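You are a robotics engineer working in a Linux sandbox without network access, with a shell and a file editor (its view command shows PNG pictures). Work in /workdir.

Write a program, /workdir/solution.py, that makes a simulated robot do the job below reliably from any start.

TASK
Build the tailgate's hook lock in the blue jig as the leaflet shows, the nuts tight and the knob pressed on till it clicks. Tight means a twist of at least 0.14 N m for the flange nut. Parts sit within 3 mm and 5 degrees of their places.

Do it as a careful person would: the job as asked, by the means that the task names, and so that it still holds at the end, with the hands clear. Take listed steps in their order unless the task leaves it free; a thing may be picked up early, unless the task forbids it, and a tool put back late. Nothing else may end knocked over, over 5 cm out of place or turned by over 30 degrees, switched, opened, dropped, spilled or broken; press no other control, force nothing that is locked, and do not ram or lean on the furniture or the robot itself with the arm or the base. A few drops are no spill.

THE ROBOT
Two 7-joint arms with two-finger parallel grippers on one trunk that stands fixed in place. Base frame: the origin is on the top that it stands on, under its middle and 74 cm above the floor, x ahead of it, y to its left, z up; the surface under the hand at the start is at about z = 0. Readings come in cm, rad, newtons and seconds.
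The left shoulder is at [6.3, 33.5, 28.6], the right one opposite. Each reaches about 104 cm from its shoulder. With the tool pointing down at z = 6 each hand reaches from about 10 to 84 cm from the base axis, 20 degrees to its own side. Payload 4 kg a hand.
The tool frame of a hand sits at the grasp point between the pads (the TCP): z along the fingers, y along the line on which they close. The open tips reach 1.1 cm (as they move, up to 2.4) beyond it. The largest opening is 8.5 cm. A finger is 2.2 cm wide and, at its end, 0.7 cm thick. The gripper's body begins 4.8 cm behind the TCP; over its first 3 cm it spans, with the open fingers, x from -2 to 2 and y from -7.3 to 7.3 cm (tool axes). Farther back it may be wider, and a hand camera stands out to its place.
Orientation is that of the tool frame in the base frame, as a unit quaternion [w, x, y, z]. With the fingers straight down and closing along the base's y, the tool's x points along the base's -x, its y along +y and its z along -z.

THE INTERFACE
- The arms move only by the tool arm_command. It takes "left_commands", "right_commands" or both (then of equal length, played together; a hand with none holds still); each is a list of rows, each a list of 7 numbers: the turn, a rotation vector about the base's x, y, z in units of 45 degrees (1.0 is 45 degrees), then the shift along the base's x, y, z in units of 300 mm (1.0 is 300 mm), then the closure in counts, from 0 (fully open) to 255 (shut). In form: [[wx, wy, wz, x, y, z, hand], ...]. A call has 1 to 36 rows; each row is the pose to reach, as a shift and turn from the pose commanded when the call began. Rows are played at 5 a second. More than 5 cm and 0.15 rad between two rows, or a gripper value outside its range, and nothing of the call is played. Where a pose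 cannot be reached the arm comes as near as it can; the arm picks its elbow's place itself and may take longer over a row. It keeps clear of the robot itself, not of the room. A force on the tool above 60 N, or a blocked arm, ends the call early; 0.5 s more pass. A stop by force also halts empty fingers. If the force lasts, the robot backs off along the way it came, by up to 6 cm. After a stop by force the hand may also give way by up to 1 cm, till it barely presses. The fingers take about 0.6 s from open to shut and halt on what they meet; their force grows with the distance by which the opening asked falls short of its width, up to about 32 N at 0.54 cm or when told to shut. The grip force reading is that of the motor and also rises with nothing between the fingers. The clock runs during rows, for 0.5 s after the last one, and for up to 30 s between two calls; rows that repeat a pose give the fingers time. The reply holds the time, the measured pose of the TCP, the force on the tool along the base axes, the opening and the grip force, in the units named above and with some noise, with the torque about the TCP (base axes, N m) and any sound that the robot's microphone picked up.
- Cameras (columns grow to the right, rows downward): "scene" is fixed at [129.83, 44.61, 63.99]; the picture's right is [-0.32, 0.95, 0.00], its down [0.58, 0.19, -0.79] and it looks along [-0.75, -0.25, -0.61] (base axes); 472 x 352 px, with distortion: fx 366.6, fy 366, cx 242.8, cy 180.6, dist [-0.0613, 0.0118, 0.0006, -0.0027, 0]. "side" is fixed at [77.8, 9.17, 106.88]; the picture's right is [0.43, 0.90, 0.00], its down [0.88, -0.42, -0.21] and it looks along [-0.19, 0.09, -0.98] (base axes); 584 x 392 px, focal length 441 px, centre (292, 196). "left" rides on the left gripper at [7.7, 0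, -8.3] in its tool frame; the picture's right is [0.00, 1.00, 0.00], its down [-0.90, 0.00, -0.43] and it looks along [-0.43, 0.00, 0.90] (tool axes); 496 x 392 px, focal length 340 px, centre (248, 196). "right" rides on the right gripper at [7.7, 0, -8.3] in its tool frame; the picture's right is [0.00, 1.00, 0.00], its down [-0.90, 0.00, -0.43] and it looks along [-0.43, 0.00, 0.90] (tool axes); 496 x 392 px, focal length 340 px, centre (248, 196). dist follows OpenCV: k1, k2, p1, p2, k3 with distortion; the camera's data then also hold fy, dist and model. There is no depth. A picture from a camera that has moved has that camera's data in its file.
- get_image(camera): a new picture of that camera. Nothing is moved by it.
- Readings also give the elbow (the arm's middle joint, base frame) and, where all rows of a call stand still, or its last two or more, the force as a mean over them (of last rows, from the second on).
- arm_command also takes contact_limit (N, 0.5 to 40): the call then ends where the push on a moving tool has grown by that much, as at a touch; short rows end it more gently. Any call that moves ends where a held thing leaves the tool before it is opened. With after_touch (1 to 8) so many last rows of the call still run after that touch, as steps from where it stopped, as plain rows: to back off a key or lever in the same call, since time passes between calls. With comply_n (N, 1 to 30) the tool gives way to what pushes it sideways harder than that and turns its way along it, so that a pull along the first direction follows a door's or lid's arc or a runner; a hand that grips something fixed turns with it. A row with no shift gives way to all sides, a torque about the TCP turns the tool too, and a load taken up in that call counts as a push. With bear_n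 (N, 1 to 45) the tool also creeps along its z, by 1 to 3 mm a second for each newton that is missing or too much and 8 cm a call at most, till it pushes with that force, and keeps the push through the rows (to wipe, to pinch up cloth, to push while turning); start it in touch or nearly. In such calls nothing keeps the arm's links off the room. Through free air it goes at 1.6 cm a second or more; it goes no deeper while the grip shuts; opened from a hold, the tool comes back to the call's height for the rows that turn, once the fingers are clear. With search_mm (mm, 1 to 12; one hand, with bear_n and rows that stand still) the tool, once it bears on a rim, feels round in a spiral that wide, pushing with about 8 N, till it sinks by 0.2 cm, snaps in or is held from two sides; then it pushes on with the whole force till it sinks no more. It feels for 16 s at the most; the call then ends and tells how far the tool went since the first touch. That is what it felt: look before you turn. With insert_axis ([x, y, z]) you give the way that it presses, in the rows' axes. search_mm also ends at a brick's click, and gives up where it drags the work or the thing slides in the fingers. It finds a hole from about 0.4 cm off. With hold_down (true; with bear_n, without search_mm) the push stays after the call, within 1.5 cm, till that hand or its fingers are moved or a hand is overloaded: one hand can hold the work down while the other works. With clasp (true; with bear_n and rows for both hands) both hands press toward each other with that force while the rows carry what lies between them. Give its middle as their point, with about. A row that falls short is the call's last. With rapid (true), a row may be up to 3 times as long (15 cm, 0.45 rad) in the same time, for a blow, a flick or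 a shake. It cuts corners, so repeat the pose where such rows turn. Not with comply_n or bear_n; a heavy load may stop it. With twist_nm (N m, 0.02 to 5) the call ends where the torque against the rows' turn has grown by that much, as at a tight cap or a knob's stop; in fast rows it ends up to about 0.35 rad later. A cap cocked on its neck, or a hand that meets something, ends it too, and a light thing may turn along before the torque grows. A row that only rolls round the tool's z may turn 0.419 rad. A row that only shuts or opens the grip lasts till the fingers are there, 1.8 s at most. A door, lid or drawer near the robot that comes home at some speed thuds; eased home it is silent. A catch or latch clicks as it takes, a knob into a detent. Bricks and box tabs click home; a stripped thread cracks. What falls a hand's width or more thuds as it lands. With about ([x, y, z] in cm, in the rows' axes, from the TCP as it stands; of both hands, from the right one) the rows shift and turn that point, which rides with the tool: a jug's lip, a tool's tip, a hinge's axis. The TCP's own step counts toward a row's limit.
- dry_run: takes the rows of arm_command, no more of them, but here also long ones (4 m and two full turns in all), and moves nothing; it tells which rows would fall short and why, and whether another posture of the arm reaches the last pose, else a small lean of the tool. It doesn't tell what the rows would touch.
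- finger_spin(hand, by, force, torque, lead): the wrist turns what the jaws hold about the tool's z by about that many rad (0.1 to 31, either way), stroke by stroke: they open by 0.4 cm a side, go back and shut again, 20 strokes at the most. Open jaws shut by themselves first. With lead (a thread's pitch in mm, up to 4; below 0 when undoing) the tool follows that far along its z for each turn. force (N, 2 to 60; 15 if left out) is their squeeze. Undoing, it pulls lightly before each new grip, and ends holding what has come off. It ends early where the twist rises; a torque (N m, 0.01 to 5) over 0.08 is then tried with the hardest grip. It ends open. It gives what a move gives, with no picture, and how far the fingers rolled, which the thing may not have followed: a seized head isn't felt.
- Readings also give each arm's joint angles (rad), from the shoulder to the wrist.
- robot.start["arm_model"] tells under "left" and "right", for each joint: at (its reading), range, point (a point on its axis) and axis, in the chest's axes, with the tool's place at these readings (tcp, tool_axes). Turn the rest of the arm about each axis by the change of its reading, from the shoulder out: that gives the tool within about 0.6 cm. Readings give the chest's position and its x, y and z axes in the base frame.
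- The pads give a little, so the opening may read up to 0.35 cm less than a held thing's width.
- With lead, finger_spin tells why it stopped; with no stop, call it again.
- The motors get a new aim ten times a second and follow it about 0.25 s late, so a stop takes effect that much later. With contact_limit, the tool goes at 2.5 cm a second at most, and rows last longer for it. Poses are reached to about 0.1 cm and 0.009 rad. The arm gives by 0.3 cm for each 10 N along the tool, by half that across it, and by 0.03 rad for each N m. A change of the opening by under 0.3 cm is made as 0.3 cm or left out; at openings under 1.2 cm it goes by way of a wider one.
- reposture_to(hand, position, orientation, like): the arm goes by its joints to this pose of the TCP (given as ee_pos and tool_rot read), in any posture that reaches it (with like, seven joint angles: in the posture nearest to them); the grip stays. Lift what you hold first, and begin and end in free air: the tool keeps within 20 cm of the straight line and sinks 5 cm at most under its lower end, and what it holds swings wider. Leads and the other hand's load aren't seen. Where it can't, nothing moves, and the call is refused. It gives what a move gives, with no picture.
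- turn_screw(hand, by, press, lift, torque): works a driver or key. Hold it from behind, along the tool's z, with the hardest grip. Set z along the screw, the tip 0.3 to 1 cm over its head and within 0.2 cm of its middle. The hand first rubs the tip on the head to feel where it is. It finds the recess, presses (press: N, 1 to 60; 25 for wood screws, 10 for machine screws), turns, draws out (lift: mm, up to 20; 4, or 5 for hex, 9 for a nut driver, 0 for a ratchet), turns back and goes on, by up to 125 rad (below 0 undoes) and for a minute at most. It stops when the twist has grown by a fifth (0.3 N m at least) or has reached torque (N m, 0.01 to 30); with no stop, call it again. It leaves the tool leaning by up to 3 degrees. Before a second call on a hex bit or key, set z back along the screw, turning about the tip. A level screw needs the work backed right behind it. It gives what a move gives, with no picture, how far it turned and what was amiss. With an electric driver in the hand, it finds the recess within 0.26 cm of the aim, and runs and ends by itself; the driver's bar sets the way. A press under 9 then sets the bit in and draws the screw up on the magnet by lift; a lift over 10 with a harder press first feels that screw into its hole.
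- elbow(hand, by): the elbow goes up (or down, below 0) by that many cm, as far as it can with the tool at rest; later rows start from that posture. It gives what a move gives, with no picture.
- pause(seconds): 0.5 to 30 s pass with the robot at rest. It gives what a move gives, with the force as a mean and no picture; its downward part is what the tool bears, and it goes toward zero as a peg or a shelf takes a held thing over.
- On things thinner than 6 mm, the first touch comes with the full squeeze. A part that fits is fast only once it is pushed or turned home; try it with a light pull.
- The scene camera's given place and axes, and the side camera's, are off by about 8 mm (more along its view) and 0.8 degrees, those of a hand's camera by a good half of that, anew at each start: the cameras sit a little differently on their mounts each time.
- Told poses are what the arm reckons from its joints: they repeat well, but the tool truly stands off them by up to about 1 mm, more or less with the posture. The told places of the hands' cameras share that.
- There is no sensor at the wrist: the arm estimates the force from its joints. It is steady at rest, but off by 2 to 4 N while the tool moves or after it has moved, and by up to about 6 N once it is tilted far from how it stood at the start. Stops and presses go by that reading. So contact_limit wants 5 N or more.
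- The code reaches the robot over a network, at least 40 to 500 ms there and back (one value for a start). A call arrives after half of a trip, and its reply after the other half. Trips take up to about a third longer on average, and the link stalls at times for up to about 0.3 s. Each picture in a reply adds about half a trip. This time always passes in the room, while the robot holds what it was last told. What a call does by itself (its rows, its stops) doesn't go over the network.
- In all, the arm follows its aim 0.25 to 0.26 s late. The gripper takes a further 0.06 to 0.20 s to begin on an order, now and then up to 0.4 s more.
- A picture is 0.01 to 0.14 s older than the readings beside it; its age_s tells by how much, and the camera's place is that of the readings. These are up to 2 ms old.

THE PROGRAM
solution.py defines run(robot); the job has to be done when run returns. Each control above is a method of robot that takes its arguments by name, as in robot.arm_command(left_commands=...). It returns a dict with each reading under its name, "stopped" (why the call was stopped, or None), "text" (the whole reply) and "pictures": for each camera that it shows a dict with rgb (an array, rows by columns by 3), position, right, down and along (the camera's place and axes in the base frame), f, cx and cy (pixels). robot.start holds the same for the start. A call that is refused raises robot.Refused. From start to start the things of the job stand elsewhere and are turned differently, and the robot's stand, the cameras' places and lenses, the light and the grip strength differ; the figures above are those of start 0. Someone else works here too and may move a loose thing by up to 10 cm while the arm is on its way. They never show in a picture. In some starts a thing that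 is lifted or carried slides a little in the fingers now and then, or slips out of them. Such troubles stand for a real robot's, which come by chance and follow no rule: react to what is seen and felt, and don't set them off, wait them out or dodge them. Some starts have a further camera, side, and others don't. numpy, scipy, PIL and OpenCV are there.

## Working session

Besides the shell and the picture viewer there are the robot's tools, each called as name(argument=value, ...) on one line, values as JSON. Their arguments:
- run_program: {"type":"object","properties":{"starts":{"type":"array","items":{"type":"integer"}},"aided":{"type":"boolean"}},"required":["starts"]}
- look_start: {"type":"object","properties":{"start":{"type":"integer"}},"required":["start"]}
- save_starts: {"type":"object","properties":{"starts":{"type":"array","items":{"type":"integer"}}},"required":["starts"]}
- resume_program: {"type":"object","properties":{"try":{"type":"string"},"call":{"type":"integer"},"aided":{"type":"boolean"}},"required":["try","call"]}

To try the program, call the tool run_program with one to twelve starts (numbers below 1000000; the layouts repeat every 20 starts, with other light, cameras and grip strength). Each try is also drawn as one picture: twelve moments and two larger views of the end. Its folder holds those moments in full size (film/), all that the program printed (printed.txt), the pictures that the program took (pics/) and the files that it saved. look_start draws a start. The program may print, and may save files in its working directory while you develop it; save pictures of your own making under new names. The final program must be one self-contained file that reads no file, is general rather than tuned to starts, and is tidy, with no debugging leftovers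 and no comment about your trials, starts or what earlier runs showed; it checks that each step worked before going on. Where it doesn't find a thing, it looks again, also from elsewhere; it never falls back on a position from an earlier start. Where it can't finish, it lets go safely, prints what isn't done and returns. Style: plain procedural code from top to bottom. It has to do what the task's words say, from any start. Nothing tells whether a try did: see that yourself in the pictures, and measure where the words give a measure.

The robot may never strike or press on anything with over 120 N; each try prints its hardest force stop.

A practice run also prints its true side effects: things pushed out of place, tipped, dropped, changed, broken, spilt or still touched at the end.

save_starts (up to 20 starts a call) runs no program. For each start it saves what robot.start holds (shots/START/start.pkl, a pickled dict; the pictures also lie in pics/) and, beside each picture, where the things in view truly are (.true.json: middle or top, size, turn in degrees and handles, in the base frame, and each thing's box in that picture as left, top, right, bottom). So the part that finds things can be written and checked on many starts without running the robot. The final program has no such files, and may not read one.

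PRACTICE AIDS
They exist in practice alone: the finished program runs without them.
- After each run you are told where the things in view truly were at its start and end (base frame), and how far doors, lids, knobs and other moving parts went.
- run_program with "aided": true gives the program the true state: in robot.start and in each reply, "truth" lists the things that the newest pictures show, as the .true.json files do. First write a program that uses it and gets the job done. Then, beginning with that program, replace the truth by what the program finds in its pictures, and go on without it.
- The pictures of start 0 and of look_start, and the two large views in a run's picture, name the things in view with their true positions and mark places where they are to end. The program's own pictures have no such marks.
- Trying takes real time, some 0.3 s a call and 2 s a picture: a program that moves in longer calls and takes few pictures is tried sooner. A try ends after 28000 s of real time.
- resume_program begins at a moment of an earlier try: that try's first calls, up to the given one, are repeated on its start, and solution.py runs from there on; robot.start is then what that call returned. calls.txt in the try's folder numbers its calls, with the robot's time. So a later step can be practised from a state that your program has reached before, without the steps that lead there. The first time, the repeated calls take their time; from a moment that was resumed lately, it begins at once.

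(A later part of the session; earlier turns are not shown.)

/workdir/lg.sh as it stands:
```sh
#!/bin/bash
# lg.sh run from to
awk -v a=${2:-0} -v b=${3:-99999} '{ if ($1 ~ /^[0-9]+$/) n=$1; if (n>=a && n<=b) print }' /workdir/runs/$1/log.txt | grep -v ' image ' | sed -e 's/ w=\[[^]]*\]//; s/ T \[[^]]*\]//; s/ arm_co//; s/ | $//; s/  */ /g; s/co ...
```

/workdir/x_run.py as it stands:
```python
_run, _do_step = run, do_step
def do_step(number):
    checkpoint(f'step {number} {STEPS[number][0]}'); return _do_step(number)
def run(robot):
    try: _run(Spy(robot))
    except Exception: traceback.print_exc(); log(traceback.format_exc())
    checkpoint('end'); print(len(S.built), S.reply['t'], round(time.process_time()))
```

```bash
cd /workdir; cat src/d_arm.py
```

```text
# ---------------------------------------------------------------- The arm and the hand

UPPER_ARM, FOREARM, WRIST = 42.08, 31.43, 30.95
LOWEST = np.array([-1.7, -2.2, -3.05, 0.04, -1.55, -2.0, -2.92])  # the joints' ranges, as far as they are used
HIGHEST = np.array([1.7, 2.2, 3.05, 2.53, 1.55, 2.0, 2.92])
HALF_TURN = np.diag([-1.0, -1.0, 1.0])
MOUNT = frame((7.7, 0, -8.35), about(2, np.pi / 2) @ about(0, np.radians(-25.5)))  # the hand camera
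OPEN = 8.5


def reading(name):
    return np.array(S.reply[f"{S.hand}_{name}"], float)


def tool():
    return frame(reading("ee_pos"), Rotation.from_quat(np.roll(reading("tool_rot"), -1)).as_matrix())


def opening():
    return float(np.clip(reading("opening"), 0, OPEN))


def shoulder():
    return np.array([6.0, 33.0 * S.side, 28.57])


def joints_for(poses):
    """Joint angles with the elbow straight up, and how far they stay inside their limits."""
    arm = poses[..., :3, 3] - WRIST * poses[..., :3, 2] - shoulder()
    span, heading = norm(arm, axis=-1), np.arctan2(arm[..., 1], arm[..., 0])
    bend = np.arccos(np.clip((span ** 2 - UPPER_ARM ** 2 - FOREARM ** 2) / (2 * UPPER_ARM * FOREARM), -1, 1))
    pitch = np.arccos(arm[..., 2] / span) - np.arctan2(FOREARM * np.sin(bend), UPPER_ARM + FOREARM * np.cos(bend))
    rest = about(1, -pitch - bend) @ about(2, -heading) @ poses[..., :3, :3] @ HALF_TURN
    roll = np.arctan(rest[..., 1, 2] / (rest[..., 0, 2] + 1e-12))
    rest = about(2, -roll) @ rest
    nod, spin = np.arctan2(rest[..., 0, 2], rest[..., 2, 2]), np.arctan2(rest[..., 1, 0], rest[..., 1, 1])
    joints = np.stack([-S.side * heading, pitch, 0 * pitch, bend, S.side * roll, nod, S.side * spin], -1)
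    margin = np.minimum(joints - LOWEST, HIGHEST - joints) * (1, 1, 1, 3, 1, 1, 1)
    return joints, np.minimum(margin.min(-1), (UPPER_ARM + FOREARM - 0.6 - span) / 6)


def pose_at(joints):
    turn = about(2, -S.side * joints[..., 0]) @ about(1, joints[..., 1])
    place = shoulder() + UPPER_ARM * turn[..., 2]
    turn = turn @ about(2, S.side * joints[..., 2]) @ about(1, joints[..., 3])
    place = place + FOREARM * turn[..., 2]
    turn = turn @ about(2, S.side * joints[..., 4]) @ about(1, joints[..., 5]) @ about(2, S.side * joints[..., 6])
    return frame(place + WRIST * turn[..., 2], turn @ HALF_TURN)


def joint_distance(joints, others):
    return norm((joints - others) * (1.5, 1.5, 1, 1.5, 1, 1, 0.7), axis=-1)


def shoulder_load(poses, weight):
    """The moment in N m that the shoulder bears with a weight in N in the hand; it lifts about 33.5."""
    joints = joints_for(poses)[0]
    outward = unit((poses[..., :3, 3] - WRIST * poses[..., :3, 2] - shoulder()) * (1, 1, 0))
    upper, fore = np.sin(joints[..., 1]), np.sin(joints[..., 1] + joints[..., 3])
    hand = (poses[..., :3, 2] * outward).sum(-1)
    return 20.1 * upper + 9.5 * fore + 3.04 * hand + weight * (UPPER_ARM * upper + FOREARM * fore + WRIST * hand) / 100


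def attitude(yaw, lean):
    """The tool pointing down with its camera towards yaw; a lean lifts the camera's side."""
    return about(2, yaw) @ about(1, -np.asarray(lean)) @ np.diag([1.0, -1.0, -1.0])


def tip_at(width):
    """How far the finger tips reach beyond the TCP."""
    return np.sqrt(5.75 ** 2 - (width / 2 - 0.57) ** 2) - 3.3


def finger_solids(width):
    """The fingers as they block the hand camera's view, in the tool frame."""
    tip, y = tip_at(width), width / 2
    links = [box(-1.5, 1.5, y, y + 1.7, tip - 5, tip - 3.6), box(-1.7, 1.7, y, y + 3.2, tip - 5.6, tip - 4.3),
             box(-2, 2, 0.6, 7.3, -9.5, -7.6)]
    finger = [box(-1.2, 1.2, y - 0.06, y + 0.8, tip - 3.8, tip + 0.1),
              box(-1.05, 1.05, y + 0.1, y + 1.5, tip - 4, tip - 0.5), np.vstack(links)]
    pieces = [piece * (1, side, 1) for piece in finger for side in (1, -1)]
    return SimpleNamespace(pieces=pieces, planes=[planes_of(piece) for piece in pieces])


def hand_balls(width):
    """The hand as rows of (x, y, z, radius) in the tool frame."""
    tip, y = tip_at(width), width / 2
    balls = [(x, y + out, tip - back, 0) for x in np.linspace(-1.1, 1.1, 5) for out in (0, 0.7)
             for back in (0, 0.7, 1.5, 2.5, 3.5)]
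    balls += [(x, y + 1.35, tip - back, 0) for x in (-0.9, 0, 0.9) for back in (0.65, 1.5, 2.5, 3.5)]
    knuckle = np.array([y + 2.3, tip - 5.2])
    links = [*np.linspace((y + 0.9, tip - 4.5), knuckle, 3), *np.linspace(knuckle, (y / 3 + 5.2, -8.4), 4)[1:]]
    balls += [(x, *link, 0.95) for x in (-0.8, 0.8) for link in links]
    balls += [(x, across, -6.2, 1.4) for x in (-0.8, 0.8) for across in (0.7, 2.1)]
    half = np.array(balls + [(5.5, 3.2, -16.3, 2.8)])
    body = [(0, 0, -z, 4.6) for z in (11, 14, 18, 22, 26)] + [(0, 0, -WRIST, 5.5)]
    fittings = [(8.3, 0, -10.4, 2.4), (5, 0, -11.5, 1.5), (-4.5, 0, -10.7, 2.9), (5.5, 0, -16.3, 2.8)]
    return np.vstack([half, half * (1, -1, 1, 1), body, fittings])


def own_solids():
    """The robot's mast and pedestals, and the room that the resting arm takes."""
    pieces = [lathe([(5.5, 0), (5.5, 8)]), box(-10, 8.6, -3.6, 3.6, 7.5, 13), lathe([(3, 0), (3, 90)], count=12),
              lathe([(5, 0), (5, 36)], 6, 33 * S.side, 16), box(-20, 70, -60, -21, 0, 90) * (1, S.side, 1)]
    return solids(SimpleNamespace(pieces=pieces, planes=[planes_of(piece) for piece in pieces]), np.eye(4))


def obstacles(*but):
    """Solids of all that stands about, but for the given things."""
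    return S.own + [solid for thing in S.things if not any(thing is other for other in (S.held, *but))
                    for solid in solids(S.shapes[thing.kind], thing.pose)]


def clearance(poses, balls, around, most=2.0):
    """For each pose, the least gap between the balls and the solids around; the table is left out."""
    points = apply(poses, balls[:, :3])
    gaps, radii = np.full(points.shape[:2], float(most)), np.broadcast_to(balls[:, 3], points.shape[:2])
    low, high = points.min(0) - balls[:, 3:], points.max(0) + balls[:, 3:]
    for planes, middle, radius in around:
        which = np.flatnonzero(norm(np.clip(middle, low, high) - middle, axis=1) < radius + most)
        if len(which):
            pose, ball = np.nonzero(norm(points[:, which] - middle, axis=2) < radius + most + balls[which, 3])
            near = (pose, which[ball])
            gaps[near] = np.minimum(gaps[near], -depth_in(planes, points[near]) - radii[near])
    return gaps.min(1)


def lowest(poses, balls):
    return (poses[:, 2, :3] @ balls[:, :3].T + poses[:, 2, 3:] - balls[:, 3]).min(1)


def moving_balls():
    """The hand as it is now, with what it holds; that takes more room while its seat in the fingers is in doubt."""
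    balls = hand_balls(opening())
    if S.held is None:
        return balls
    points = apply(S.grip, S.shapes[S.held.kind].points)
    return np.vstack([balls, np.c_[points, np.full(len(points), S.doubt)]])


def free_room(poses):
    """The gap from the hand and its load to anything, the table included."""
    balls = moving_balls()
    return np.minimum(clearance(poses, balls, obstacles()), lowest(poses, balls) - S.table)


# ---------------------------------------------------------------- Moving

def counts(width):
    return int(np.clip(round((8.55 - width) / 0.0337), 0, 255))


def still_spans(width):
    """Whether the shut fingers stand far enough apart to hold a part of that width."""
    return opening() > max(0.35 * width, width - 0.5)


def take(reply):
    """Keeps the reply to a move; tells whether the move ran to its end."""
    S.reply = reply
    S.aim = tool()
    S.clicked |= "snap" in reply["text"] or "click" in reply["text"]
    if S.held is not None and (not still_spans(S.width) or "left the tool" in (reply["stopped"] or "")):
        raise Slipped
    return not reply["stopped"]


def play(steps, **options):
    """Plays rows, each a shift and a turn from the present aim; tells whether the tool got to their end."""
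    rows = [[*map(float, step[3:] / (np.pi / 4)), *map(float, step[:3] / 30), S.closure] for step in steps]
    aim = nudged(S.aim, steps[-1])
    try:
        ran = take(S.robot.arm_command(**{f"{S.hand}_commands": rows}, **options))
    except S.robot.Refused:
        return False
    if not ran or "bear_n" in options:
        return ran
    error = change(aim, tool())
    if norm(error[:3]) < 0.3 and norm(error[3:]) < 0.03:
        S.aim = nudged(aim, 0.3 * error)  # the joints move in steps, so the tool scatters round its aim
    return norm(error[:3]) < 1 and norm(error[3:]) < 0.1


def glide(goal, stride=3.0, **options):
    """Moves the tool in a straight line, by at most stride a row; tells whether it got there."""
    while True:
        step = change(S.aim, goal)
        rows = int(max(norm(step[:3]) / stride, norm(step[3:]) / 0.12)) + 1
        if not play([step * k / rows for k in range(1, min(rows, 36) + 1)], **options):
            return False
        if rows <= 36:
            return True


def set_fingers(width):
    if counts(width) != S.closure:
        S.closure = counts(width)
        play(np.zeros((2, 6)))


def swing(joints):
    """Goes by the joints to a posture, in halves where the whole way is refused."""
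    now, goal = reading("joint angles"), pose_at(joints)
    try:
        return take(S.robot.reposture_to(
            hand=S.hand, position=goal[:3, 3].tolist(), like=np.clip(joints, LOWEST, HIGHEST).tolist(),
            orientation=np.roll(Rotation.from_matrix(goal[:3, :3]).as_quat(), 1).tolist()))
    except S.robot.Refused:
        return abs(joints - now).max() > 0.3 and swing((now + joints) / 2) and swing(joints)


def postures_along(stops):
    return np.vstack([np.linspace(*leg, 24 // (len(stops) - 1) + 1) for leg in zip(stops, stops[1:])])


def stops_between(first, last, tilt):
    """Postures that lead from one to another and tip a load by less than tilt; None if there are none."""
    if S.held is None or tilt > 3:
        return np.array([first, last])
    poses = pose_at(np.linspace(first, last, 5)[1:-1])
    turns = rot(np.cross(poses[:, :3, :3] @ S.grip[:3, 2], UP)) @ poses[:, :3, :3]
    levelled, margin = joints_for(frame(poses[:, :3, 3] + WRIST * (turns[..., 2] - poses[:, :3, 2]), turns))
    for stops in [np.array([first, last])] + [np.array([first, *levelled, last])] * int(margin.min() > 0):
        tilts = np.arccos(np.clip((pose_at(postures_along(stops)) @ S.grip)[:, 2, 2], -1, 1))
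        if tilts.max() < tilts[0] + tilt:
            return stops
    return None


def route(start, now, goal, tilt):
    """The lowest clear way to a pose: up, across by the joints, and down. Gives the pose that it rises to and the
    postures that it goes across by, or None."""
    needed = min(1.2, *(free_room(np.array([start, goal])) - 0.1))
    for height in min(start[2, 3], goal[2, 3]) + np.array([0, 3, 6, 10, 15, 21, 28]):
        ends = np.array([raised(pose, max(0, height - pose[2, 3])) for pose in (start, goal)])
        upright = np.array([np.linspace(pose, end, 8) for pose, end in zip((start, goal), ends)])
        (rising, sinking), margin = joints_for(upright)
        if margin[1].min() < 0 or margin[0].min() < min(0, margin[0, 0]) - 0.05:
            continue
        stops = stops_between(now + rising[-1] - rising[0], sinking[-1], tilt)
        if stops is None or max(abs(np.diff(joints, axis=0)).max() for joints in (rising, sinking)) > 0.5:
            continue
        across = free_room(pose_at(postures_along(stops)))
        if (across[3:-3].min() > 1 and across.min() > needed - 0.3
                and free_room(np.vstack(upright)).min() > min(needed, 0.2) - 0.2):
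            return ends[0], stops[1:]
    return None


def follow(top, stops, goal):
    """Goes along a route; tells whether the tool got to its end."""
    if top[2, 3] > tool()[2, 3] + 0.2 and not glide(top):
        return False
    return all(swing(stop) for stop in stops) and (pose_at(stops[-1])[2, 3] < goal[2, 3] + 0.1 or glide(goal))


def detours(start, now, goal):
    """Free poses that lie between two others by the joints, with the tool as tilted as it is, and its resting pose."""
    spots = pose_grid(np.arange(25, 90, 10), np.arange(-5, 36, 10) * S.side, np.arange(12) * np.pi / 6)
    poses = np.vstack([raised(spots, height) for height in (13, 21, 30)]) @ frame(turn=start[:3, :3])
    joints, margin = joints_for(poses)
    costs = joint_distance(joints, now) ** 2 + joint_distance(joints, joints_for(goal)[0]) ** 2
    poses = poses[np.argsort(costs + 1e3 * (margin < 0.1))[:min(100, np.sum(margin >= 0.1))]]
    return [S.home, *poses[free_room(poses) > 1.5][:40:2]]


def travel(goal):
    """Takes the tool to a pose without touching anything; tells whether it got there."""
    start, now = tool(), reading("joint angles")
    step = change(start, goal)
    shift, turn = norm(step[:3]), norm(step[3:])
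    alike = abs(joints_for(goal)[0] - now).max() < 1.4 and abs(now[2]) < 0.3
    if (shift < 8 and turn < 0.45) or (shift < 14 and turn < 1.3 and alike):
        line = np.array([nudged(start, share * step) for share in np.linspace(0, 1, 12)])
        room = free_room(line)
        if room.min() > min(1.0, room[0] - 0.1, room[-1] - 0.1) and joints_for(line)[1].min() > 0:
            return glide(goal)
    for tilt in (0.2, 0.4, np.pi) if S.held is not None and S.swivels else (np.pi,):
        way = route(start, now, goal, tilt)
        if way is not None:
            return follow(*way, goal)
        for via in detours(start, now, goal):
            first = route(start, now, via, tilt)
            second = first and route(via, joints_for(via)[0], goal, tilt)
            if second:
                return follow(*first, via) and follow(*second, goal)
    return False
```

```bash
cd /workdir; python build.py dev.py x_run.py; wc -l solution.py
```

```text
2053 solution.py
```

run_program(starts=[92,116])

```text
start 92: the program ran to its end; ended at 1426 s after 545 calls; force stops 4, the hardest at 77 N; side effects: none; picture: runs/035_start92/film.png
truly, at the start (base frame, cm): back plate middle [14.2, 0.6, 2.8], turned -62.0 degrees; lock hook middle [22.8, -28.0, 0.5], turned 33.0 degrees; lock lever middle [31.6, -7.0, 1.4], turned 60.0 degrees; link bar middle [37.8, -31.1, 0.4], turned 81.0 degrees; pivot bush middle [53.5, -26.1, 1.7], turned -173.0 degrees; thrust washer middle [49.0, -31.5, 1.4], turned 0.0 degrees; spacer collar middle [98.9, -7.8, 0.9], turned -48.0 degrees; link pin middle [72.5, -33.0, 3.9], turned 0.0 degrees; pivot bush middle [76.8, -28.0, 1.7], turned -122.0 degrees; thrust washer middle [54.8, -31.0, 1.4],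 turned 1.0 degrees; spacer collar middle [79.8, -23.5, 0.9], turned 58.0 degrees; link pin middle [78.0, -33.0, 3.9], turned 0.0 degrees; rubber buffer middle [60.9, -1.3, 1.7], turned 156.0 degrees; cover plate middle [85.5, -8.3, 1.2], turned -118.0 degrees; safety pin middle [65.2, -30.2, 0.8], turned -153.0 degrees; flange nut middle [70.8, -10.3, 0.7], turned 91.0 degrees
truly, at the end (base frame, cm): back plate middle [50.9, -15.9, 3.8], turned 0.0 degrees; lock hook middle [42.1, -16.5, 2.2], turned 0.0 degrees; lock lever middle [57.8, -17.0, 3.1], turned 1.0 degrees; pivot bush middle [45.9, -15.7, 3.0], turned -85.0 degrees; thrust washer middle [54.2, -15.7, 1.5], turned 15.0 degrees; spacer collar middle [54.3, -15.7, 3.6], turned 24.0 degrees; link pin middle [53.5, -19.0, 3.1], turned 117.0 degrees; pivot bush middle [54.3, -15.7, 3.0], turned -167.0 degrees; thrust washer middle [45.9, -15.7, 1.5], turned -120.0 degrees; spacer collar middle [45.9, -15.7, 3.6], turned 149.0 degrees; link pin middle [46.6, -19.0, 3.1], turned -13.0 degrees; rubber buffer middle [50.1, -13.2, 3.0], turned 148.0 degrees; cover plate middle [51.4, -16.2, 5.8], turned 0.0 degrees; safety pin middle [57.4, -15.8, 4.0], turned 77.0 degrees; flange nut middle [54.3, -15.7, 5.6], turned -45.0 degrees; flange nut middle [50.1, -13.1, 5.6], turned -108.0 degrees
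The lock is built.
19 1425.7 94

start 116: the program ran to its end; ended at 2000 s after 703 calls; force stops 0; side effects: none; picture: runs/035_start116/film.png
truly, at the start (base frame, cm): back plate middle [23.9, -7.4, 2.8], turned 9.0 degrees; lock hook middle [27.0, -27.7, 0.5], turned -74.0 degrees; lock lever middle [5.9, -20.9, 1.4], turned 169.0 degrees; link bar middle [59.2, -33.6, 0.4], turned 111.0 degrees; pivot bush middle [43.7, -33.4, 1.7], turned 125.0 degrees; thrust washer middle [49.0, -31.5, 1.4], turned 0.0 degrees; spacer collar middle [76.2, -20.4, 0.9], turned 59.0 degrees; link pin middle [72.5, -33.0, 3.9], turned 0.0 degrees; pivot bush middle [65.2, -23.7, 1.7], turned 41.0 degrees; thrust washer middle [55.0, -31.5, 1.4], turned 0.0 degrees; spacer collar middle [72.2, -28.4, 0.9], turned 169.0 degrees; link pin middle [78.0, -33.0, 3.9], turned 0.0 degrees; rubber buffer middle [85.5, -23.1, 1.7], turned -76.0 degrees; cover plate middle [80.5, -1.1, 1.2], turned 173.0 degrees; safety pin middle [88.0, -17.7, 0.8], turned 134.0 degrees; flange nut middle [66.1, -34.9, 0.7], turned 28.0 degrees
truly, at the end (base frame, cm): back plate middle [50.8, -15.9, 3.8], turned 0.0 degrees; lock hook middle [42.0, -16.5, 2.2], turned -1.0 degrees; lock lever middle [57.7, -17.1, 3.1], turned 0.0 degrees; link bar middle [50.0, -19.0, 3.1], turned -1.0 degrees; pivot bush middle [45.8, -15.8, 2.9], turned -110.0 degrees; thrust washer middle [54.1, -15.8, 1.5], turned 32.0 degrees; spacer collar middle [54.1, -15.8, 3.6], turned 132.0 degrees; link pin middle [53.4, -19.0, 3.1], turned -57.0 degrees; thrust washer middle [45.7, -15.8, 1.5], turned 132.0 degrees; spacer collar middle [45.8, -15.8, 3.6], turned 15.0 degrees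; link pin middle [46.6, -19.0, 3.1], turned -13.0 degrees; rubber buffer middle [50.0, -13.2, 3.0], turned 162.0 degrees; cover plate middle [51.3, -16.3, 5.8], turned 0.0 degrees; safety pin middle [57.3, -15.8, 4.0], turned 101.0 degrees; flange nut middle [45.8, -15.8, 5.6], turned 14.0 degrees; flange nut middle [54.2, -15.8, 5.6], turned -47.0 degrees
The lock is built.
19 2000.3 433
```

```bash
cd /workdir; cp final_034.py solution.py; python sm.py 035 60; grep -n "above 60\|blocked\|60 N" runs/035_start92/log.txt | cut -c1-420
```

```text
035_start116 | The lock is built. / 19 2000.3 433 | plans 26 stuck 9 refused 1 slides 3 | 68[0back]settle=0.43 72[0back]settle=0.49 85[0back]closer(51,-16)->0.95 124[0back]closer(51,-16)->0.96 340[7hook]seat[-0.204, -0.043, 2.709] 479[13cover]still=0.00 483[13cover]review=0.02
035_start92 | The lock is built. / 19 1425.7 94 | plans 20 stuck 8 refused 1 slides 0 | missing ['bush'] 54[]closer(77,-28)->0.95 60[0back]!left the tool 153[3bush]seat[-0.024, -0.021, 0.287] 504[17safety]seat[0.202, 0.071, 0.286]
```

```bash
cd /workdir; grep -v ' image ' runs/035_start92/log.txt | grep -v '^   #' | grep -v 'TOUCH' | grep -n -i "force\|stop\|short\|back" | cut -c1-500 | head -40
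```

```text
30:CHECKPOINT 54 step 0 back plate
32:56 t=110.2 arm_co 6r d=[ 0.  0. 15.] w=[0. 0. 0.] g=201  -> [68.27, -32.97, 4.72] F [-2.1, 0.1, 1.0] T [0.86, 0.08, 0.89] op 3.56 41.4 stopped in row 5: the force on the tool passed its limit at 67 N (the readings are from after the stop) | 
33:57 t=112.4 repost   -> [68.4, -32.84, 4.78] F [-2.3, -1.5, 1.9] T [1.19, 0.06, 1.04] op 3.61 40.5 stopped: the force on the tool passed its limit at 77 N (the readings are from after the stop) | 
34:58 t=114.5 repost   -> [68.51, -32.69, 4.83] F [-1.6, 3.4, 2.6] T [-0.64, 0.41, -0.68] op 3.63 40.5 stopped: the force on the tool passed its limit at 74 N (the readings are from after the stop) | 
35:59 t=116.6 repost   -> [68.53, -32.55, 4.93] F [1.5, -3.0, -0.1] T [-0.34, 0.36, -0.75] op 3.68 40.6 stopped: the force on the tool passed its limit at 68 N (the readings are from after the stop) | 
36:60 t=118.8 repost   -> [66.75, -30.13, 5.97] F [-0.2, -1.6, 2.9] T [0.29, 0.28, 0.01] op 1.84 0.0 stopped: the held thing left the tool | 
37:CHECKPOINT 60 step 0 back plate
94:152 t=305.4 arm_co 2r d=[0. 0. 0.] w=[0. 0. 0.] g=254 {'bear_n': 9, 'search_mm': 2, 'insert_axis': [0, 0, -1]} -> [53.99, -15.81, 4.63] F [0.5, -0.9, 2.1] T [-0.03, 0.24, -0.04] op 1.56 40.7 stopped in row 2: it sank and bears again, or is held from two sides | the right tool went since the first touch: [-0.05, 0.02, -3.39]
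141:224 t=411.2 arm_co 2r d=[0. 0. 0.] w=[0. 0. 0.] g=254 {'bear_n': 9, 'search_mm': 2, 'insert_axis': [0, 0, -1]} -> [57.45, -15.62, 4.94] F [0.7, -0.4, -1.7] T [0.14, 0.2, 0.13] op 2.0 40.2 stopped in row 2: it sank and bears again, or is held from two sides | the right tool went since the first touch: [-0.01, 0.17, -2.2]
143:228 t=418.4 arm_co 2r d=[0. 0. 0.] w=[0. 0. 0.] g=254 {'bear_n': 9, 'search_mm': 2, 'insert_axis': [0, 0, -1]} -> [57.44, -15.83, 4.29] F [-0.2, -0.5, -0.8] T [0.09, 0.02, 0.05] op 2.0 41.3 stopped in row 2: it sank and bears again, or is held from two sides | the right tool went since the first touch: [-0.09, -0.22, -0.69]
233:371 t=629.0 arm_co 2r d=[0. 0. 0.] w=[0. 0. 0.] g=254 {'bear_n': 9, 'search_mm': 2, 'insert_axis': [0, 0, -1]} -> [54.2, -17.06, 5.04] F [-2.7, -2.1, 1.8] T [-0.16, -0.12, -0.34] op 2.48 40.4 stopped in row 2: it sank and bears again, or is held from two sides | the right tool went since the first touch: [0.1, 0.08, -1.89]
```

```bash
cd /workdir; ./lg.sh 035_start92 0 75 400; grep -n "^5[0-9] image\|^4[0-9] image" runs/035_start92/log.txt
```

```text
1 t=5.0 2r d=[0. 0. 3.79] g=0 -> [54.21, 2.66, 37.99] F [1.2, 1.2, -0.9] op 8.51 0.2 
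2 t=7.3 9r d=[-8.231 24.382 5.003] g=0 -> [45.92, 27.02, 43.02] F [1.5, -0.4, -0.4] op 8.51 0.0 
3 t=11.0 repost -> [38.33, -13.48, 11.7] F [1.2, -1.2, 1.4] op 8.51 0.0 
5 t=15.2 repost -> [58.39, -16.99, 17.91] F [0.7, 0.3, 1.0] op 8.51 0.1 
7 t=17.6 8r d=[-4.988 4.98 -8.733] g=0 -> [53.38, -12.05, 9.13] F [0.6, -1.8, 2.2] op 8.51 0.1 
9 t=22.8 repost -> [44.71, -14.46, 26.13] F [0.1, -0.6, 2.4] op 8.51 0.0 
11 t=24.8 6r d=[ -0.788 3.48 -12.477] g=0 -> [43.89, -11.01, 13.72] F [-0.2, -0.8, 2.7] op 8.51 0.0 
13 t=31.3 repost -> [37.64, -15.48, 9.5] F [0.0, 0.6, 2.4] op 8.51 0.0 
15 t=34.9 repost -> [49.61, -17.55, 19.83] F [1.1, -2.6, 2.1] op 8.51 0.1 
17 t=37.3 8r d=[ 6.502 4.587 -8.149] g=0 -> [56.17, -12.82, 11.67] F [1.7, -0.9, 2.4] op 8.51 0.1 
19 t=43.4 repost -> [85.81, -36.15, 18.7] F [-2.8, -2.2, 2.7] op 8.51 0.1 
21 t=45.0 4r d=[-6.092 9.55 -0.027] g=0 -> [79.63, -26.6, 18.71] F [-1.8, -2.5, 2.4] op 8.51 0.1 
23 t=48.0 repost -> [85.81, -12.14, 18.74] F [-1.0, -1.9, 4.9] op 8.51 0.1 
25 t=49.8 5r d=[-8.633 8.999 2.264] g=0 -> [77.14, -3.22, 20.9] F [-1.1, -1.6, 0.5] op 8.51 0.0 
27 t=51.4 4r d=[-8.032 -8.785 1.076] g=0 -> [69.12, -11.95, 22.1] F [-0.5, -1.2, -0.5] op 8.51 0.0 
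29 t=53.9 repost -> [74.31, -31.14, 22.05] F [0.7, 1.0, 1.8] op 8.51 0.0 
31 t=57.0 repost -> [56.61, -28.74, 21.97] F [1.6, -0.8, 0.3] op 8.51 0.0 
33 t=59.3 repost -> [49.65, -3.59, 21.97] F [1.6, 0.0, 1.0] op 8.51 0.1 
35 t=61.7 repost -> [35.89, -22.45, 20.61] F [1.8, 0.6, 2.0] op 8.51 0.1 
37 t=64.0 repost -> [27.66, -1.54, 21.97] F [0.9, -1.4, 1.9] op 8.51 0.0 
39 t=66.0 repost -> [15.65, 6.42, 21.96] F [2.3, -0.7, 1.0] op 8.51 0.1 
41 t=67.8 repost -> [9.97, -8.41, 20.62] F [1.1, -0.5, 3.4] op 8.51 0.0 
43 t=69.2 3r d=[ 4.303 -6.639 -0.021] g=0 -> [14.3, -15.08, 20.55] F [2.0, 0.5, 3.1] op 8.51 0.0 
45 t=71.0 5r d=[ 1.944 -10.785 0.015] g=0 -> [16.22, -25.83, 20.55] F [2.5, 0.8, 2.7] op 8.51 0.0 
 # missing ['bush']
47 t=99.3 repost -> [71.01, -28.21, 8.39] F [0.2, -2.5, 1.5] op 8.51 0.1 
49 t=101.2 5r d=[-2.526 2.212 -3.696] g=0 -> [68.51, -26.03, 4.71] F [-0.6, -1.5, 1.9] op 8.51 0.1 
51 t=102.2 1r d=[ 0.018 -0.022 2.693] g=0 -> [68.4, -26.03, 7.36] F [0.3, -0.3, 3.1] op 8.51 0.1 
52 t=104.9 repost -> [68.52, -31.93, 7.38] F [-1.1, -0.6, 2.9] op 8.51 0.1 
53 t=105.7 1r d=[-0.043 0.006 -2.989] g=0 -> [68.44, -31.82, 4.44] F [-1.9, -1.5, 3.2] op 8.51 0.1 
 # closer bush 0.622 [ 76.768 -28.074 1.271] [(np.float64(0.95), array([ 76.839, -28.025, 0.039]), array([-0., -0., 1.]))]
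 # missing []
CHECKPOINT 54 step 0 back plate
55 t=108.7 2r d=[0. 0. 0.] g=201 -> [68.24, -32.93, 4.48] F [-4.1, -14.5, 4.2] op 3.56 40.8 
56 t=110.2 6r d=[ 0. 0. 15.] g=201 -> [68.27, -32.97, 4.72] F [-2.1, 0.1, 1.0] op 3.56 41.4 stopped in row 5: the force on the tool passed its limit at 67 N (the readings are from after the stop)
57 t=112.4 repost -> [68.4, -32.84, 4.78] F [-2.3, -1.5, 1.9] op 3.61 40.5 stopped: the force on the tool passed its limit at 77 N (the readings are from after the stop)
58 t=114.5 repost -> [68.51, -32.69, 4.83] F [-1.6, 3.4, 2.6] op 3.63 40.5 stopped: the force on the tool passed its limit at 74 N (the readings are from after the stop)
59 t=116.6 repost -> [68.53, -32.55, 4.93] F [1.5, -3.0, -0.1] op 3.68 40.6 stopped: the force on the tool passed its limit at 68 N (the readings are from after the stop)
 # plan back plate 1.845 True [16.293 2.626 5.225] -0.0
60 t=118.8 repost -> [66.75, -30.13, 5.97] F [-0.2, -1.6, 2.9] op 1.84 0.0 stopped: the held thing left the tool
CHECKPOINT 60 step 0 back plate
61 t=123.6 repost -> [16.78, -5.71, 16.57] F [0.5, -1.4, 2.0] op 1.84 0.1 
63 t=125.2 3r d=[-1.591 6.812 0.012] g=201 -> [15.23, 1.06, 16.59] F [1.2, -0.9, 2.2] op 1.84 0.1 
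 # review back plate 0.876 [14.008 1.407 0.079] True
 # plan back plate 2.033 True [15.998 -2.292 4.429] -0.002
65 t=127.5 3r d=[ 0.797 -3.381 -7.786] g=201 -> [16.09, -2.31, 8.78] F [-0.3, -0.5, 2.5] op 1.84 0.2 
67 t=130.5 11r d=[-0.028 0.005 -4.364] g=201 {'cl': 9} -> [16.03, -2.3, 4.38] F [0.0, -1.1, 3.4] op 1.84 0.2 
68 t=131.7 2r d=[0. 0. 0.] g=254 -> [16.02, -2.28, 4.48] F [0.1, -1.4, 3.6] op 0.97 40.5 
 # grip back plate 0.859 [ 0.004 -0.011 -0.138 -0. -0.004 -0.003] 0.97
70 t=134.3 9r d=[0.009 0.01 4.046] g=254 {'cl': 14.3} -> [16.03, -2.27, 8.52] F [0.2, -1.8, -4.4] op 0.97 40.7 
 # grip back plate 0.857 [-0.01 0.014 -0.048 0.008 0.002 -0.002] 0.97
72 t=138.3 repost -> [42.04, -24.01, 23.93] F [0.4, -1.2, -4.1] op 0.97 41.1 
73 t=142.8 repost -> [54.25, -15.74, 10.65] F [2.6, -1.4, -2.8] op 0.97 40.6 
 # grip back plate 0.792 [-0.095 -0.003 -0.026 0.005 0.01 -0.015] 0.97
 # lock [-0.019 0.03 -0.001 0. -0. -0.001]
75 t=144.1 2r d=[-0.074 0.003 -3.979] g=254 -> [54.05, -15.79, 6.64] F [0.9, 0.4, -3.5] op 0.97 40.8 
40:40 image right
42:42 image right
44:44 image right
46:46 image right
49:48 image right
51:50 image right
55:54 image right
```

```bash
cd /workdir; cat src/h_handle.py
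```

```text
# ---------------------------------------------------------------- Picking up and putting down

def note(*words):
    pass


def can_stand_at(poses, gap=1.0):
    return (joints_for(poses)[1] > 0.05) & (free_room(poses) > gap)


def close_views(thing, grasp):
    """Two pictures of a thing from either side, with the hand held as for the grasp."""
    middle, views = middle_of(thing), []
    back = 6 + 0.7 * max(0, norm(apply(inv(grasp) @ thing.pose, S.shapes[thing.kind].corners), axis=1).max() - 4)
    blockers = obstacles(thing)
    nearer = np.sign(apply(inv(grasp), tool()[:3, 3])[1]) or 1
    for side in (nearer, -nearer):
        poses = np.array([raised(grasp @ frame((x, side * y, -back - more)), up) for y in (3.5, 2, 0.5)
                          for more, up in ((0, 0), (0, 2), (3, 0), (-3, 3), (3, 3)) for x in (0, -2.5, 2.5)])
        poses = [pose for pose in poses[can_stand_at(poses)]
                 if not hidden(middle[None], (pose @ S.mount)[:3, 3], blockers)[0]]
        if poses and travel(poses[0]):
            views.append(snap())
        else:
            views += look_at(middle, back + 14, grasp, views, thing)
    return views


def review(views, middle, target):
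    """Brings the known things round a point up to date: some may have been moved."""
    for thing in loose():
        showing = views_of(middle_of(thing), views)
        if norm(middle_of(thing) - middle) < 14 and (len(showing) > 1 or (showing and thing is target)):
            match = refit(thing, showing, obstacles(thing), 0.1 if len(showing) > 1 else 0.01)
            note("review", thing.kind, match, thing.pose[:3, 3], thing is target)
            if match < 0.5:
                forget(thing)
    take_stock(views, middle, (18, 18) if S.lost else (12, 12))


def is_known(thing):
    return any(thing is other for other in S.things)


def check_grip(view, fresh=False):
    """Measures how the held part sits in the fingers, and tells whether it could.

    One picture hardly tells a small part's height from its place along the pads. So the height is trusted while
    the grip is fresh, and later the place is, since a part slides downward.
    """
    body, pose, blockers = S.shapes[S.held.kind], view.tool @ S.grip, obstacles()
    closing = view.tool[:3, 1]
    level = unit(np.cross(closing, UP))
    pivot = frame(apply(view.tool, (0, 0, tip_at(view.opening) - 0.7)), np.c_[level, closing, np.cross(level, closing)])
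    long = np.ptp(body.corners, axis=0).max() > 5
    slack = ((0.05, 0.05, 0.05, 0.02, 0.02, 0.02) if long else
             (0.1, 0.05, 0.006, 0.001, 0.003, 0.001) if fresh else (0.012, 0.03, 0.2, 0.001, 0.003, 0.001))
    guesses = [(0, 0, slide, 0.05 * slide) for slide in ((0,) if fresh else (0, 0.3, 0.6, 0.9, 1.2, 1.5))]
    guesses += [(tilt, spin, slide, 0.08 if long else 0.3) for spin in sorted(np.arange(-7, 8) * 0.17, key=abs)
                for slide in (0, 0.4, 1) for tilt in (0, -0.1, 0.1, -0.2, 0.2, -0.35, 0.35, -0.5, 0.5)
                if (S.swivels if spin else tilt)]
    match, best = 0, pose
    for tilt, spin, slide, doubt in guesses:
        if match + doubt < 0.85:
            start = raised(pivot @ frame(turn=about(1, tilt) @ about(2, spin)) @ inv(pivot) @ pose, -slide)
            wide = np.maximum(slack, (0.1, 0, 0.1, 0, 0.05, 0.05 * S.swivels)) if tilt or spin else slack
            start = fit([(body, start)], [view], pivot, wide, blockers, (8, 5, 3, 2, 1.5)) @ start
            score = support(body, start, [view], blockers) - doubt
            if score > match:
                match, best = score, start
    note("grip", S.held.kind, match, change(inv(pivot) @ pose, inv(pivot) @ best), view.opening)
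    measured = match > (0.55 if long else 0.35)
    S.grip, S.doubt = (inv(view.tool) @ best, 0.0) if measured else (S.grip, 1.5 * long * (not fresh))
    return measured


def over(thing, pose, gap):
    """A tool pose raised till the finger tips are a gap over a thing, or have left it well behind."""
    top = apply(thing.pose, S.shapes[thing.kind].corners)[:, 2].max()
    return raised(pose, np.clip(top + gap - lowest(pose[None], hand_balls(opening())[:50])[0], 1.5, 5))


def let_go():
    """Opens the fingers, and draws them up and off the part."""
    thing, S.held = S.held, None
    thing.pose = tool() @ S.grip
    set_fingers(ajar(S.width))
    glide(over(thing, tool(), 1.2), 1.5)


def draw_in(distance):
    """Slides the held part over the table towards the middle of the arm's reach, by the freest way."""
    start = tool()
    inward = unit((S.home[:3, 3] - start[:3, 3]) * (1, 1, 0))
    ends = [frame(about(2, aside) @ inward * distance / np.cos(aside)) @ start
            for aside in (0, -0.3, 0.3, -0.6, 0.6, -0.9, 0.9)]
    gaps = [clearance(np.linspace(start, end, 6)[1:], moving_balls(), obstacles(), 0.7).min() for end in ends]
    return glide(ends[np.argmax(gaps)], 0.5, contact_limit=15)


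def lift_off():
    """Lifts the held part clear, and tells whether it came. A load too heavy for the stretched arm is drawn nearer."""
    weight = weight_of(S.held)
    for _ in range(6):
        start = tool()
        if shoulder_load(start, weight) < 33.1:
            height = next((up for up in (4, 5, 6, 7) if free_room(raised(start, up)[None])[0] > 0.5), 4)
            glide(raised(start, height), 0.5, contact_limit=weight + 9)
            if tool()[2, 3] > start[2, 3] + 2.5:
                return True
            too_heavy = shoulder_load(start, weight) > 31 or "blocked" in (S.reply["stopped"] or "")
            glide(start, 0.4, contact_limit=10)
            if not too_heavy:
                return False
        draw_in(2)
    return False


def close_on(thing, plan):
    """Brings the open fingers down on a thing and shuts them; tells whether they hold it."""
    grasp = thing.pose @ plan.grasp
    above = over(thing, grasp, 0.8)
    if not travel(above):
        return False
    if support(*part_of(thing), [snap()], obstacles(thing)) < 0.3:  # it is no longer there
        note("still", 0)
        return False
    if glide(grasp, 0.4, contact_limit=9) and norm(change(tool(), grasp)[:3]) < 0.25:
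        S.grip = inv(tool()) @ grasp @ inv(plan.hold)
        S.grip[1, 3] = inv(plan.hold)[1, 3]
        set_fingers(0)
        if still_spans(plan.width) and opening() < plan.width + 0.3:
            return True
        set_fingers(ajar(plan.gape))
    glide(above, 1.5)
    return False


def sink():
    """Lowers the hand till it or its load touches something."""
    drop = lowest(tool()[None], hand_balls(opening()))[0] - S.table - 0.2
    glide(raised(tool(), -drop), 0.3, contact_limit=6)


def put_down_here():
    """Lowers the held part till it touches something, and lets it go."""
    sink()
    let_go()


def pick(thing, goal):
    """Picks a thing up and gives the plan by which it is held; None where that fails."""
    plan, before = choose_grasp(thing, goal), thing.pose
    if plan is None:
        review(view_round(middle_of(thing), 22, 2), middle_of(thing), thing)
    else:
        set_fingers(ajar(plan.gape))
        review(close_views(thing, thing.pose @ plan.grasp), middle_of(thing), thing)
    if not is_known(thing):
        return None
    step, itself = change(before, thing.pose), solids(*part_of(thing))
    if (plan is None or norm(step[:3]) > 0.5 or norm(step[3:]) > 0.15
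            or np.isinf(crowding((thing.pose @ plan.grasp)[None], plan.gape, obstacles(thing), itself)[0])):
        plan = choose_grasp(thing, goal)
    thing.failed.append(np.zeros((4, 4)) if plan is None else thing.pose @ plan.grasp)
    if plan is None:
        if len(thing.failed) > 2:
            forget(thing)
        return None
    set_fingers(ajar(plan.gape))
    note("plan", thing.kind, plan.cost, plan.final, (thing.pose @ plan.grasp)[:3, 3], np.degrees(np.arcsin((thing.pose @ plan.hold)[2, 0])))
    if not close_on(thing, plan):
        return None
    S.held, S.width, S.swivels = thing, plan.width, plan.swivels
    check_grip(snap(), True)
    if plan.weak and len(thing.failed) < 4:
        for _ in range(3):
            draw_in(2)
        let_go()
    elif not lift_off():
        let_go()
    elif not check_grip(snap()):
        put_down_here()
    return None if S.held is None else plan


def height_over(goal):
    return (tool() @ S.grip)[2, 3] - goal[2, 3]


def lower(goal, tight=(), spiral=2):
    """Lowers the held part to its goal, slowly at the tight heights, and feels for the way where it sticks."""
    for _ in range(len(tight) + 2):
        heights, down = [], height_over(goal)
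        while down > -0.05:
            down = max(-0.05, down - (0.08 if any(-0.3 < down - level < 0.5 for level in (*tight, 0)) else 0.3))
            heights.append(down)
        for first in range(0, len(heights), 36):
            steps = [change(S.aim, raised(goal, down) @ inv(S.grip)) for down in heights[first:first + 36]]
            if not play(steps, contact_limit=6):
                break
        stuck = height_over(goal)
        if stuck < 0.2 or not tight:
            return
        note("stuck", stuck)
        play(np.zeros((2, 6)), bear_n=9, search_mm=spiral, insert_axis=[0, 0, -1])
        long = S.held.kind in HEAVY  # the push may tip such a part in the fingers, and it jams unless it is levelled
        for view in [snap()] * 2 if long else []:
            check_grip(view)
        if not 0.2 < height_over(goal) < stuck - 0.25:
            return
        goal = frame((*(tool() @ S.grip)[:2, 3], goal[2, 3]), goal[:3, :3])
        if long:
            glide(raised(goal, height_over(goal)) @ inv(S.grip), 0.1)


def set_down(goal):
    """Puts the held part on a free spot of the table, handy for its goal; tells whether it could."""
    for _ in range(6):
        place = spare_place(rest_for_grip(), goal)
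        if place is None:
            return False
        if travel(raised(place, 3 + 2 * S.doubt) @ inv(S.grip)):
            measured = check_grip(snap())
            if measured:
                glide(raised(place, 2.5) @ inv(S.grip))
            lower(place)
            note("down", height_over(place), place[:3, 3])
            if height_over(place) < 0.45 or not measured:
                S.held.failed = []
                let_go()
                return True
            glide(raised(tool(), 3))
        S.shunned.append(place[:3, 3])
    return False


def after_slip():
    """Frees the hand, whose fingers may have shut on a stud or on another bit of the part, and gives the part up."""
    thing, S.held = S.held, None
    if opening() > 0.15:
        sink()
    thing.pose = tool() @ S.grip
    forget(thing)
    S.lost_holds.append(inv(S.grip))
    set_fingers(ajar(S.width))
    glide(raised(tool(), max(0, S.table + 14 - tool()[2, 3])))
```

```bash
cd /workdir; cat src/r_run.py; cat src/i_build.py
```

```text
# ---------------------------------------------------------------- The job

def find_work():
    """Finds the jig and the leaflet in the fixed cameras, failing that in all; tells whether both were seen."""
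    pictures = {name: picture for name, picture in S.robot.start["pictures"].items() if name in ("scene", "side")}
    for _ in range(3):
        views = plain_views(pictures)
        seen = find_jig(views, pose_grid(np.arange(25, 80), np.arange(-30, 31), np.arange(24) * np.pi / 24))
        S.side = 1 if S.jig.pose[1, 3] > 0 else -1
        facings = np.pi * (S.side > 0) + np.linspace(-0.5, 0.5, 21)
        if find_leaflet(views, pose_grid(np.arange(30, 75), np.arange(-22, 23), facings)) and seen:
            return True
        pictures = {name: S.robot.get_image(camera=name)["pictures"][name] for name in S.robot.start["pictures"]}
    return False


def survey():
    """Measures the jig and finds the parts with the hand camera; tells whether the jig could be measured."""
    for _ in range(3):
        S.mount, views = MOUNT, view_jig()
        if len(views) > 3:
            S.wood = wood_tint(views)
            for view in views:
                view.wood = S.wood
            if find_jig(views) and calibrate(views):
                break
    else:
        return False
    views += view_table()
    find_leaflet(views)
    take_stock(views, *table_side())
    note("missing", missing())
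    for kind in missing():
        if not search(kind, views, *table_side()):
            search_table(kind)
    note("missing", missing())
    return True


def out_of_place():
    """Looks at the lock from three sides; gives the parts that should show in their places there and do not."""
    views = view_round(S.jig.pose[:3, 3] + 3 * UP, 28, 3)
    find_lock(views)
    return [thing.kind for number, thing in enumerate(S.built) if shown_share(thing, views, obstacles(thing)) > 0.3
            and not (settle(thing, views) > 0.35 and is_home(thing, goal_of(number)))]


def build_lock():
    """Does the job and draws the hand back; gives what is amiss at the end, apart from the parts not built in."""
    if not find_work():
        return ["The jig or the leaflet was not found."]
    S.own, S.home = own_solids(), frame((42, 24 * S.side, 24), attitude(0, 0))
    if not rest_other_arm():
        return ["The idle arm did not get out of the way."]
    if survey():
        tried = []
        while len(S.built) < len(STEPS) and tried.count(len(S.built)) < 12:
            tried.append(len(S.built))
            if not do_step(tried[-1]):
                break
    faults = [f"The {kind} is not seen in its place." for kind in out_of_place()] if S.built else []
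    return faults if travel(S.home) else faults + ["The hand did not get back to its resting place."]


def run(robot):
    vars(S).clear()
    vars(S).update(robot=robot, reply=robot.start, shapes=make_shapes(), table=0.0, wood=None, mount=MOUNT, biases=[],
                   things=[], built=[], lost=[], shunned=[], held=None, doubt=0.0, swivels=False, closure=0,
                   lost_holds=[], clicked=False)
    S.jig, S.leaflet = new_thing("jig", np.eye(4)), new_thing("leaflet", np.eye(4))
    faults = build_lock()
    if len(S.built) < len(STEPS):
        faults.append("Not built in: " + ", ".join(step[0] for step in STEPS[len(S.built):]))
    print("\n".join(faults) or "The lock is built.")


# ---------------------------------------------------------------- Building the parts in

# How far over their places some parts are let go, spun or pressed.
SHORT = {"washer": 0.3, "nut": 0.95, "knob": 0.5}
PITCH, TIGHT = 0.15, 0.25  # of the nuts' thread, and their twist in N m
NUT_GRIP = 2.75  # the TCP's height over a nut's foot


def find_lock(views):
    """Fits the jig and all that is built to the views, and then the lock alone, which has some play in the jig."""
    if S.held is not None:
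        load = S.shapes[S.held.kind]
        views = [altered(view, blockers=view.blockers + solids(load, view.tool @ S.grip)) for view in views]
    for things, slack in (([S.jig, *S.built], (0.1, 0.1, 0.03, 1e-4, 1e-4, 0.002)),
                          (S.built, (0.05, 0.05, 1e-4, 1e-4, 1e-4, 0.005))):
        if things:
            motion = fit([part_of(thing) for thing in things], views, S.jig.pose, slack, obstacles(*things))
            note("lock", change(S.jig.pose, motion @ S.jig.pose))
            for thing in things:
                thing.pose = motion @ thing.pose


def settle(thing, views):
    """Measures how a part has come to sit in the lock; gives how well it then matches the views."""
    body, blockers, pivot = S.shapes[thing.kind], obstacles(thing), flat(*thing.pose[:3, 3], yaw_of(thing.pose))
    starts = [thing.pose @ flat(0, 0, 0, k * np.pi / 15) for k in range(5 if thing.kind == "nut" else 1)]
    fits = [fit([(body, start)], views, pivot, (0.05, 0.05, 0.002, 1e-4, 1e-4, 0.02), blockers) @ start
            for start in starts]
    matches = [support(body, pose, views, blockers) for pose in fits]
    note("settle", thing.kind, max(matches), change(thing.pose, fits[np.argmax(matches)]))
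    thing.pose = fits[np.argmax(matches)]
    return max(matches)


def sits_home(thing):
    """Looks whether a part that was just let go is in its place; where that is in doubt, from two more sides."""
    views, place = [snap()], thing.pose
    find_lock(views)
    if settle(thing, views) > 0.7:
        return True
    thing.pose = place
    for _ in range(2):
        views += look_at(middle_of(thing), 22, unlike=views, subject=thing, slant=0.45)
    return settle(thing, views) > (0.4 if thing.kind in ("nut", "knob") else 0.55)


def line_up(number, plan):
    """Brings the held part just over its place, and measures both; gives its goal, or None."""
    lift, views = STEPS[number][3][0] + 0.8, []
    for height in (lift + 4, lift):
        if not travel(raised(goal_of(number) @ plan.spin, height) @ inv(S.grip)):
            return None
        views.append(snap())
        if not check_grip(views[-1]):
            return None
        find_lock(views)
    goal = goal_of(number) @ plan.spin
    askew = norm(change(inv(plan.hold), S.grip)[3:]) > 0.1
    seated = raised(goal, SHORT.get(S.held.kind, 0)) @ inv(S.grip)
    if askew and np.isinf(crowding(seated[None], S.width, obstacles())[0]):
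        return None
    return goal if glide(raised(goal, lift) @ inv(S.grip)) else None


def run_down_nut(goal):
    """Spins the held nut from the start of its thread till it is tight; tells whether it went all the way."""
    thing, S.held, rolled = S.held, None, 0
    start = frame((*tool()[:2, 3], goal[2, 3] + SHORT["nut"] + NUT_GRIP), tool()[:3, :3])
    for _ in range(6):
        level = start[2, 3] - min(rolled * PITCH / (2 * np.pi), SHORT["nut"])
        if tool()[2, 3] > level + 0.25:
            set_fingers(ajar(S.width))
            glide(frame((*start[:2, 3], level), tool()[:3, :3]), 0.1, contact_limit=6)
        try:
            take(S.robot.finger_spin(hand=S.hand, by=25, lead=10 * PITCH, torque=TIGHT))
        except S.robot.Refused:
            set_fingers(ajar(S.width))
            break
        S.closure = counts(opening())
        rolled += float(S.reply["text"].split("fingers rolled:")[1].split()[0])
        if S.reply["stopped"]:
            break
    note("rolled", rolled, S.reply["stopped"])
    tight = "torque asked" in (S.reply["stopped"] or "") and rolled * PITCH / (2 * np.pi) > SHORT["nut"] - 0.35
    thing.pose = goal
    glide(over(thing, tool(), 1.2), 1.5)
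    return tight


def press_on_knob():
    """Presses the held knob on, harder each time, till it clicks; tells whether it did."""
    for force in (14, 20, 26, 32):
        if not S.clicked:
            play(np.zeros((6, 6)), bear_n=force, insert_axis=[0, 0, -1])
            note("pressed", force, tool()[2, 3], S.clicked)
    for _ in range(4):
        if reading("ft_force")[2] > 4:
            glide(raised(tool(), 0.04 * reading("ft_force")[2]), 0.15)
    return S.clicked


def build_in(number, plan):
    """Takes the held part to its place and fits it there; tells whether it went home."""
    thing, short = S.held, SHORT.get(S.held.kind, 0)
    for spiral in (2, 3, 4):
        goal = line_up(number, plan)
        if goal is None:
            return False
        above, S.clicked = tool(), False
        aside = 0.07 * min(thing.tries, 1) * about(2, 2.4 * thing.tries)[0]  # a new try aims a little elsewhere
        thing.tries += 1
        lower(frame(aside + short * UP) @ goal, list(np.subtract(STEPS[number][3], short)), spiral)
        check_grip(snap())
        note("seat", change(raised(goal, short), tool() @ S.grip), reading("ft_force"))
        if height_over(goal) < short + 0.3 and (thing.kind != "knob" or press_on_knob()):
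            break
        low = tool()
        if not glide(above, 0.3, contact_limit=weight_of(thing) + 9) and tool()[2, 3] < above[2, 3] - 0.7:
            glide(low, 0.3, contact_limit=10)  # it sticks, and must not lift the lock
            if height_over(goal) < 0.25:
                break
            let_go()
            forget(thing)
            return False
    else:
        return False
    if thing.kind == "nut":
        done = run_down_nut(goal)
    else:
        let_go()
        thing.pose, done = goal, True
    if not (done and sits_home(thing)):
        forget(thing)
        return False
    return True


def is_home(thing, goal):
    """Whether a part is within 3 mm and 5 degrees of its place."""
    askew = KINDS[thing.kind][2] in (1, 2) and abs(thing.pose[:2, 0] @ goal[:2, 1]) > 0.08
    return norm(thing.pose[:3, 3] - goal[:3, 3]) < 0.28 and thing.pose[2, 2] > 0.998 and not askew


def bother(thing):
    """How much trouble a loose part promises; one that lies on the jig has to go first."""
    away = abs(norm((thing.pose[:3, 3] - shoulder())[:2]) - 48) / 50
    return len(thing.failed) + (thing.match < 0.8) + away - 3 * (overlap(thing, S.jig) > 0.3)


def try_step(number):
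    """Makes one try at a step; gives the part if it is then built in."""
    kind, goal = STEPS[number][0], goal_of(number)
    thing = min(loose(kind), key=bother)
    if kind not in ("nut", "knob") and is_home(thing, goal):
        return thing
    goal = raised(goal, 0.3 * (kind == "washer"))
    plan = pick(thing, goal)
    if plan is not None and plan.final and build_in(number, plan):
        return thing
    if S.held is not None and not set_down(goal):
        put_down_here()
    return None


def do_step(number):
    """Makes one try at a step, and looks for parts that go astray; tells whether there was a part to try with."""
    kind = STEPS[number][0]
    search_lost()
    if not loose(kind) and not search_table(kind):
        return False
    try:
        thing = try_step(number)
    except Slipped:
        note("SLIPPED", S.held.kind, (tool() @ S.grip)[:3, 3])
        after_slip()
        thing = None
    if thing is not None:
        thing.built, S.lost_holds = True, []
        S.built.append(thing)
    if kind == "link pin" and not sits_home(S.built[LINK_BAR]):  # it lies loose, and a pin can drag it off its seat
        while len(S.built) > LINK_BAR:
            forget(S.built.pop())
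    return True
```

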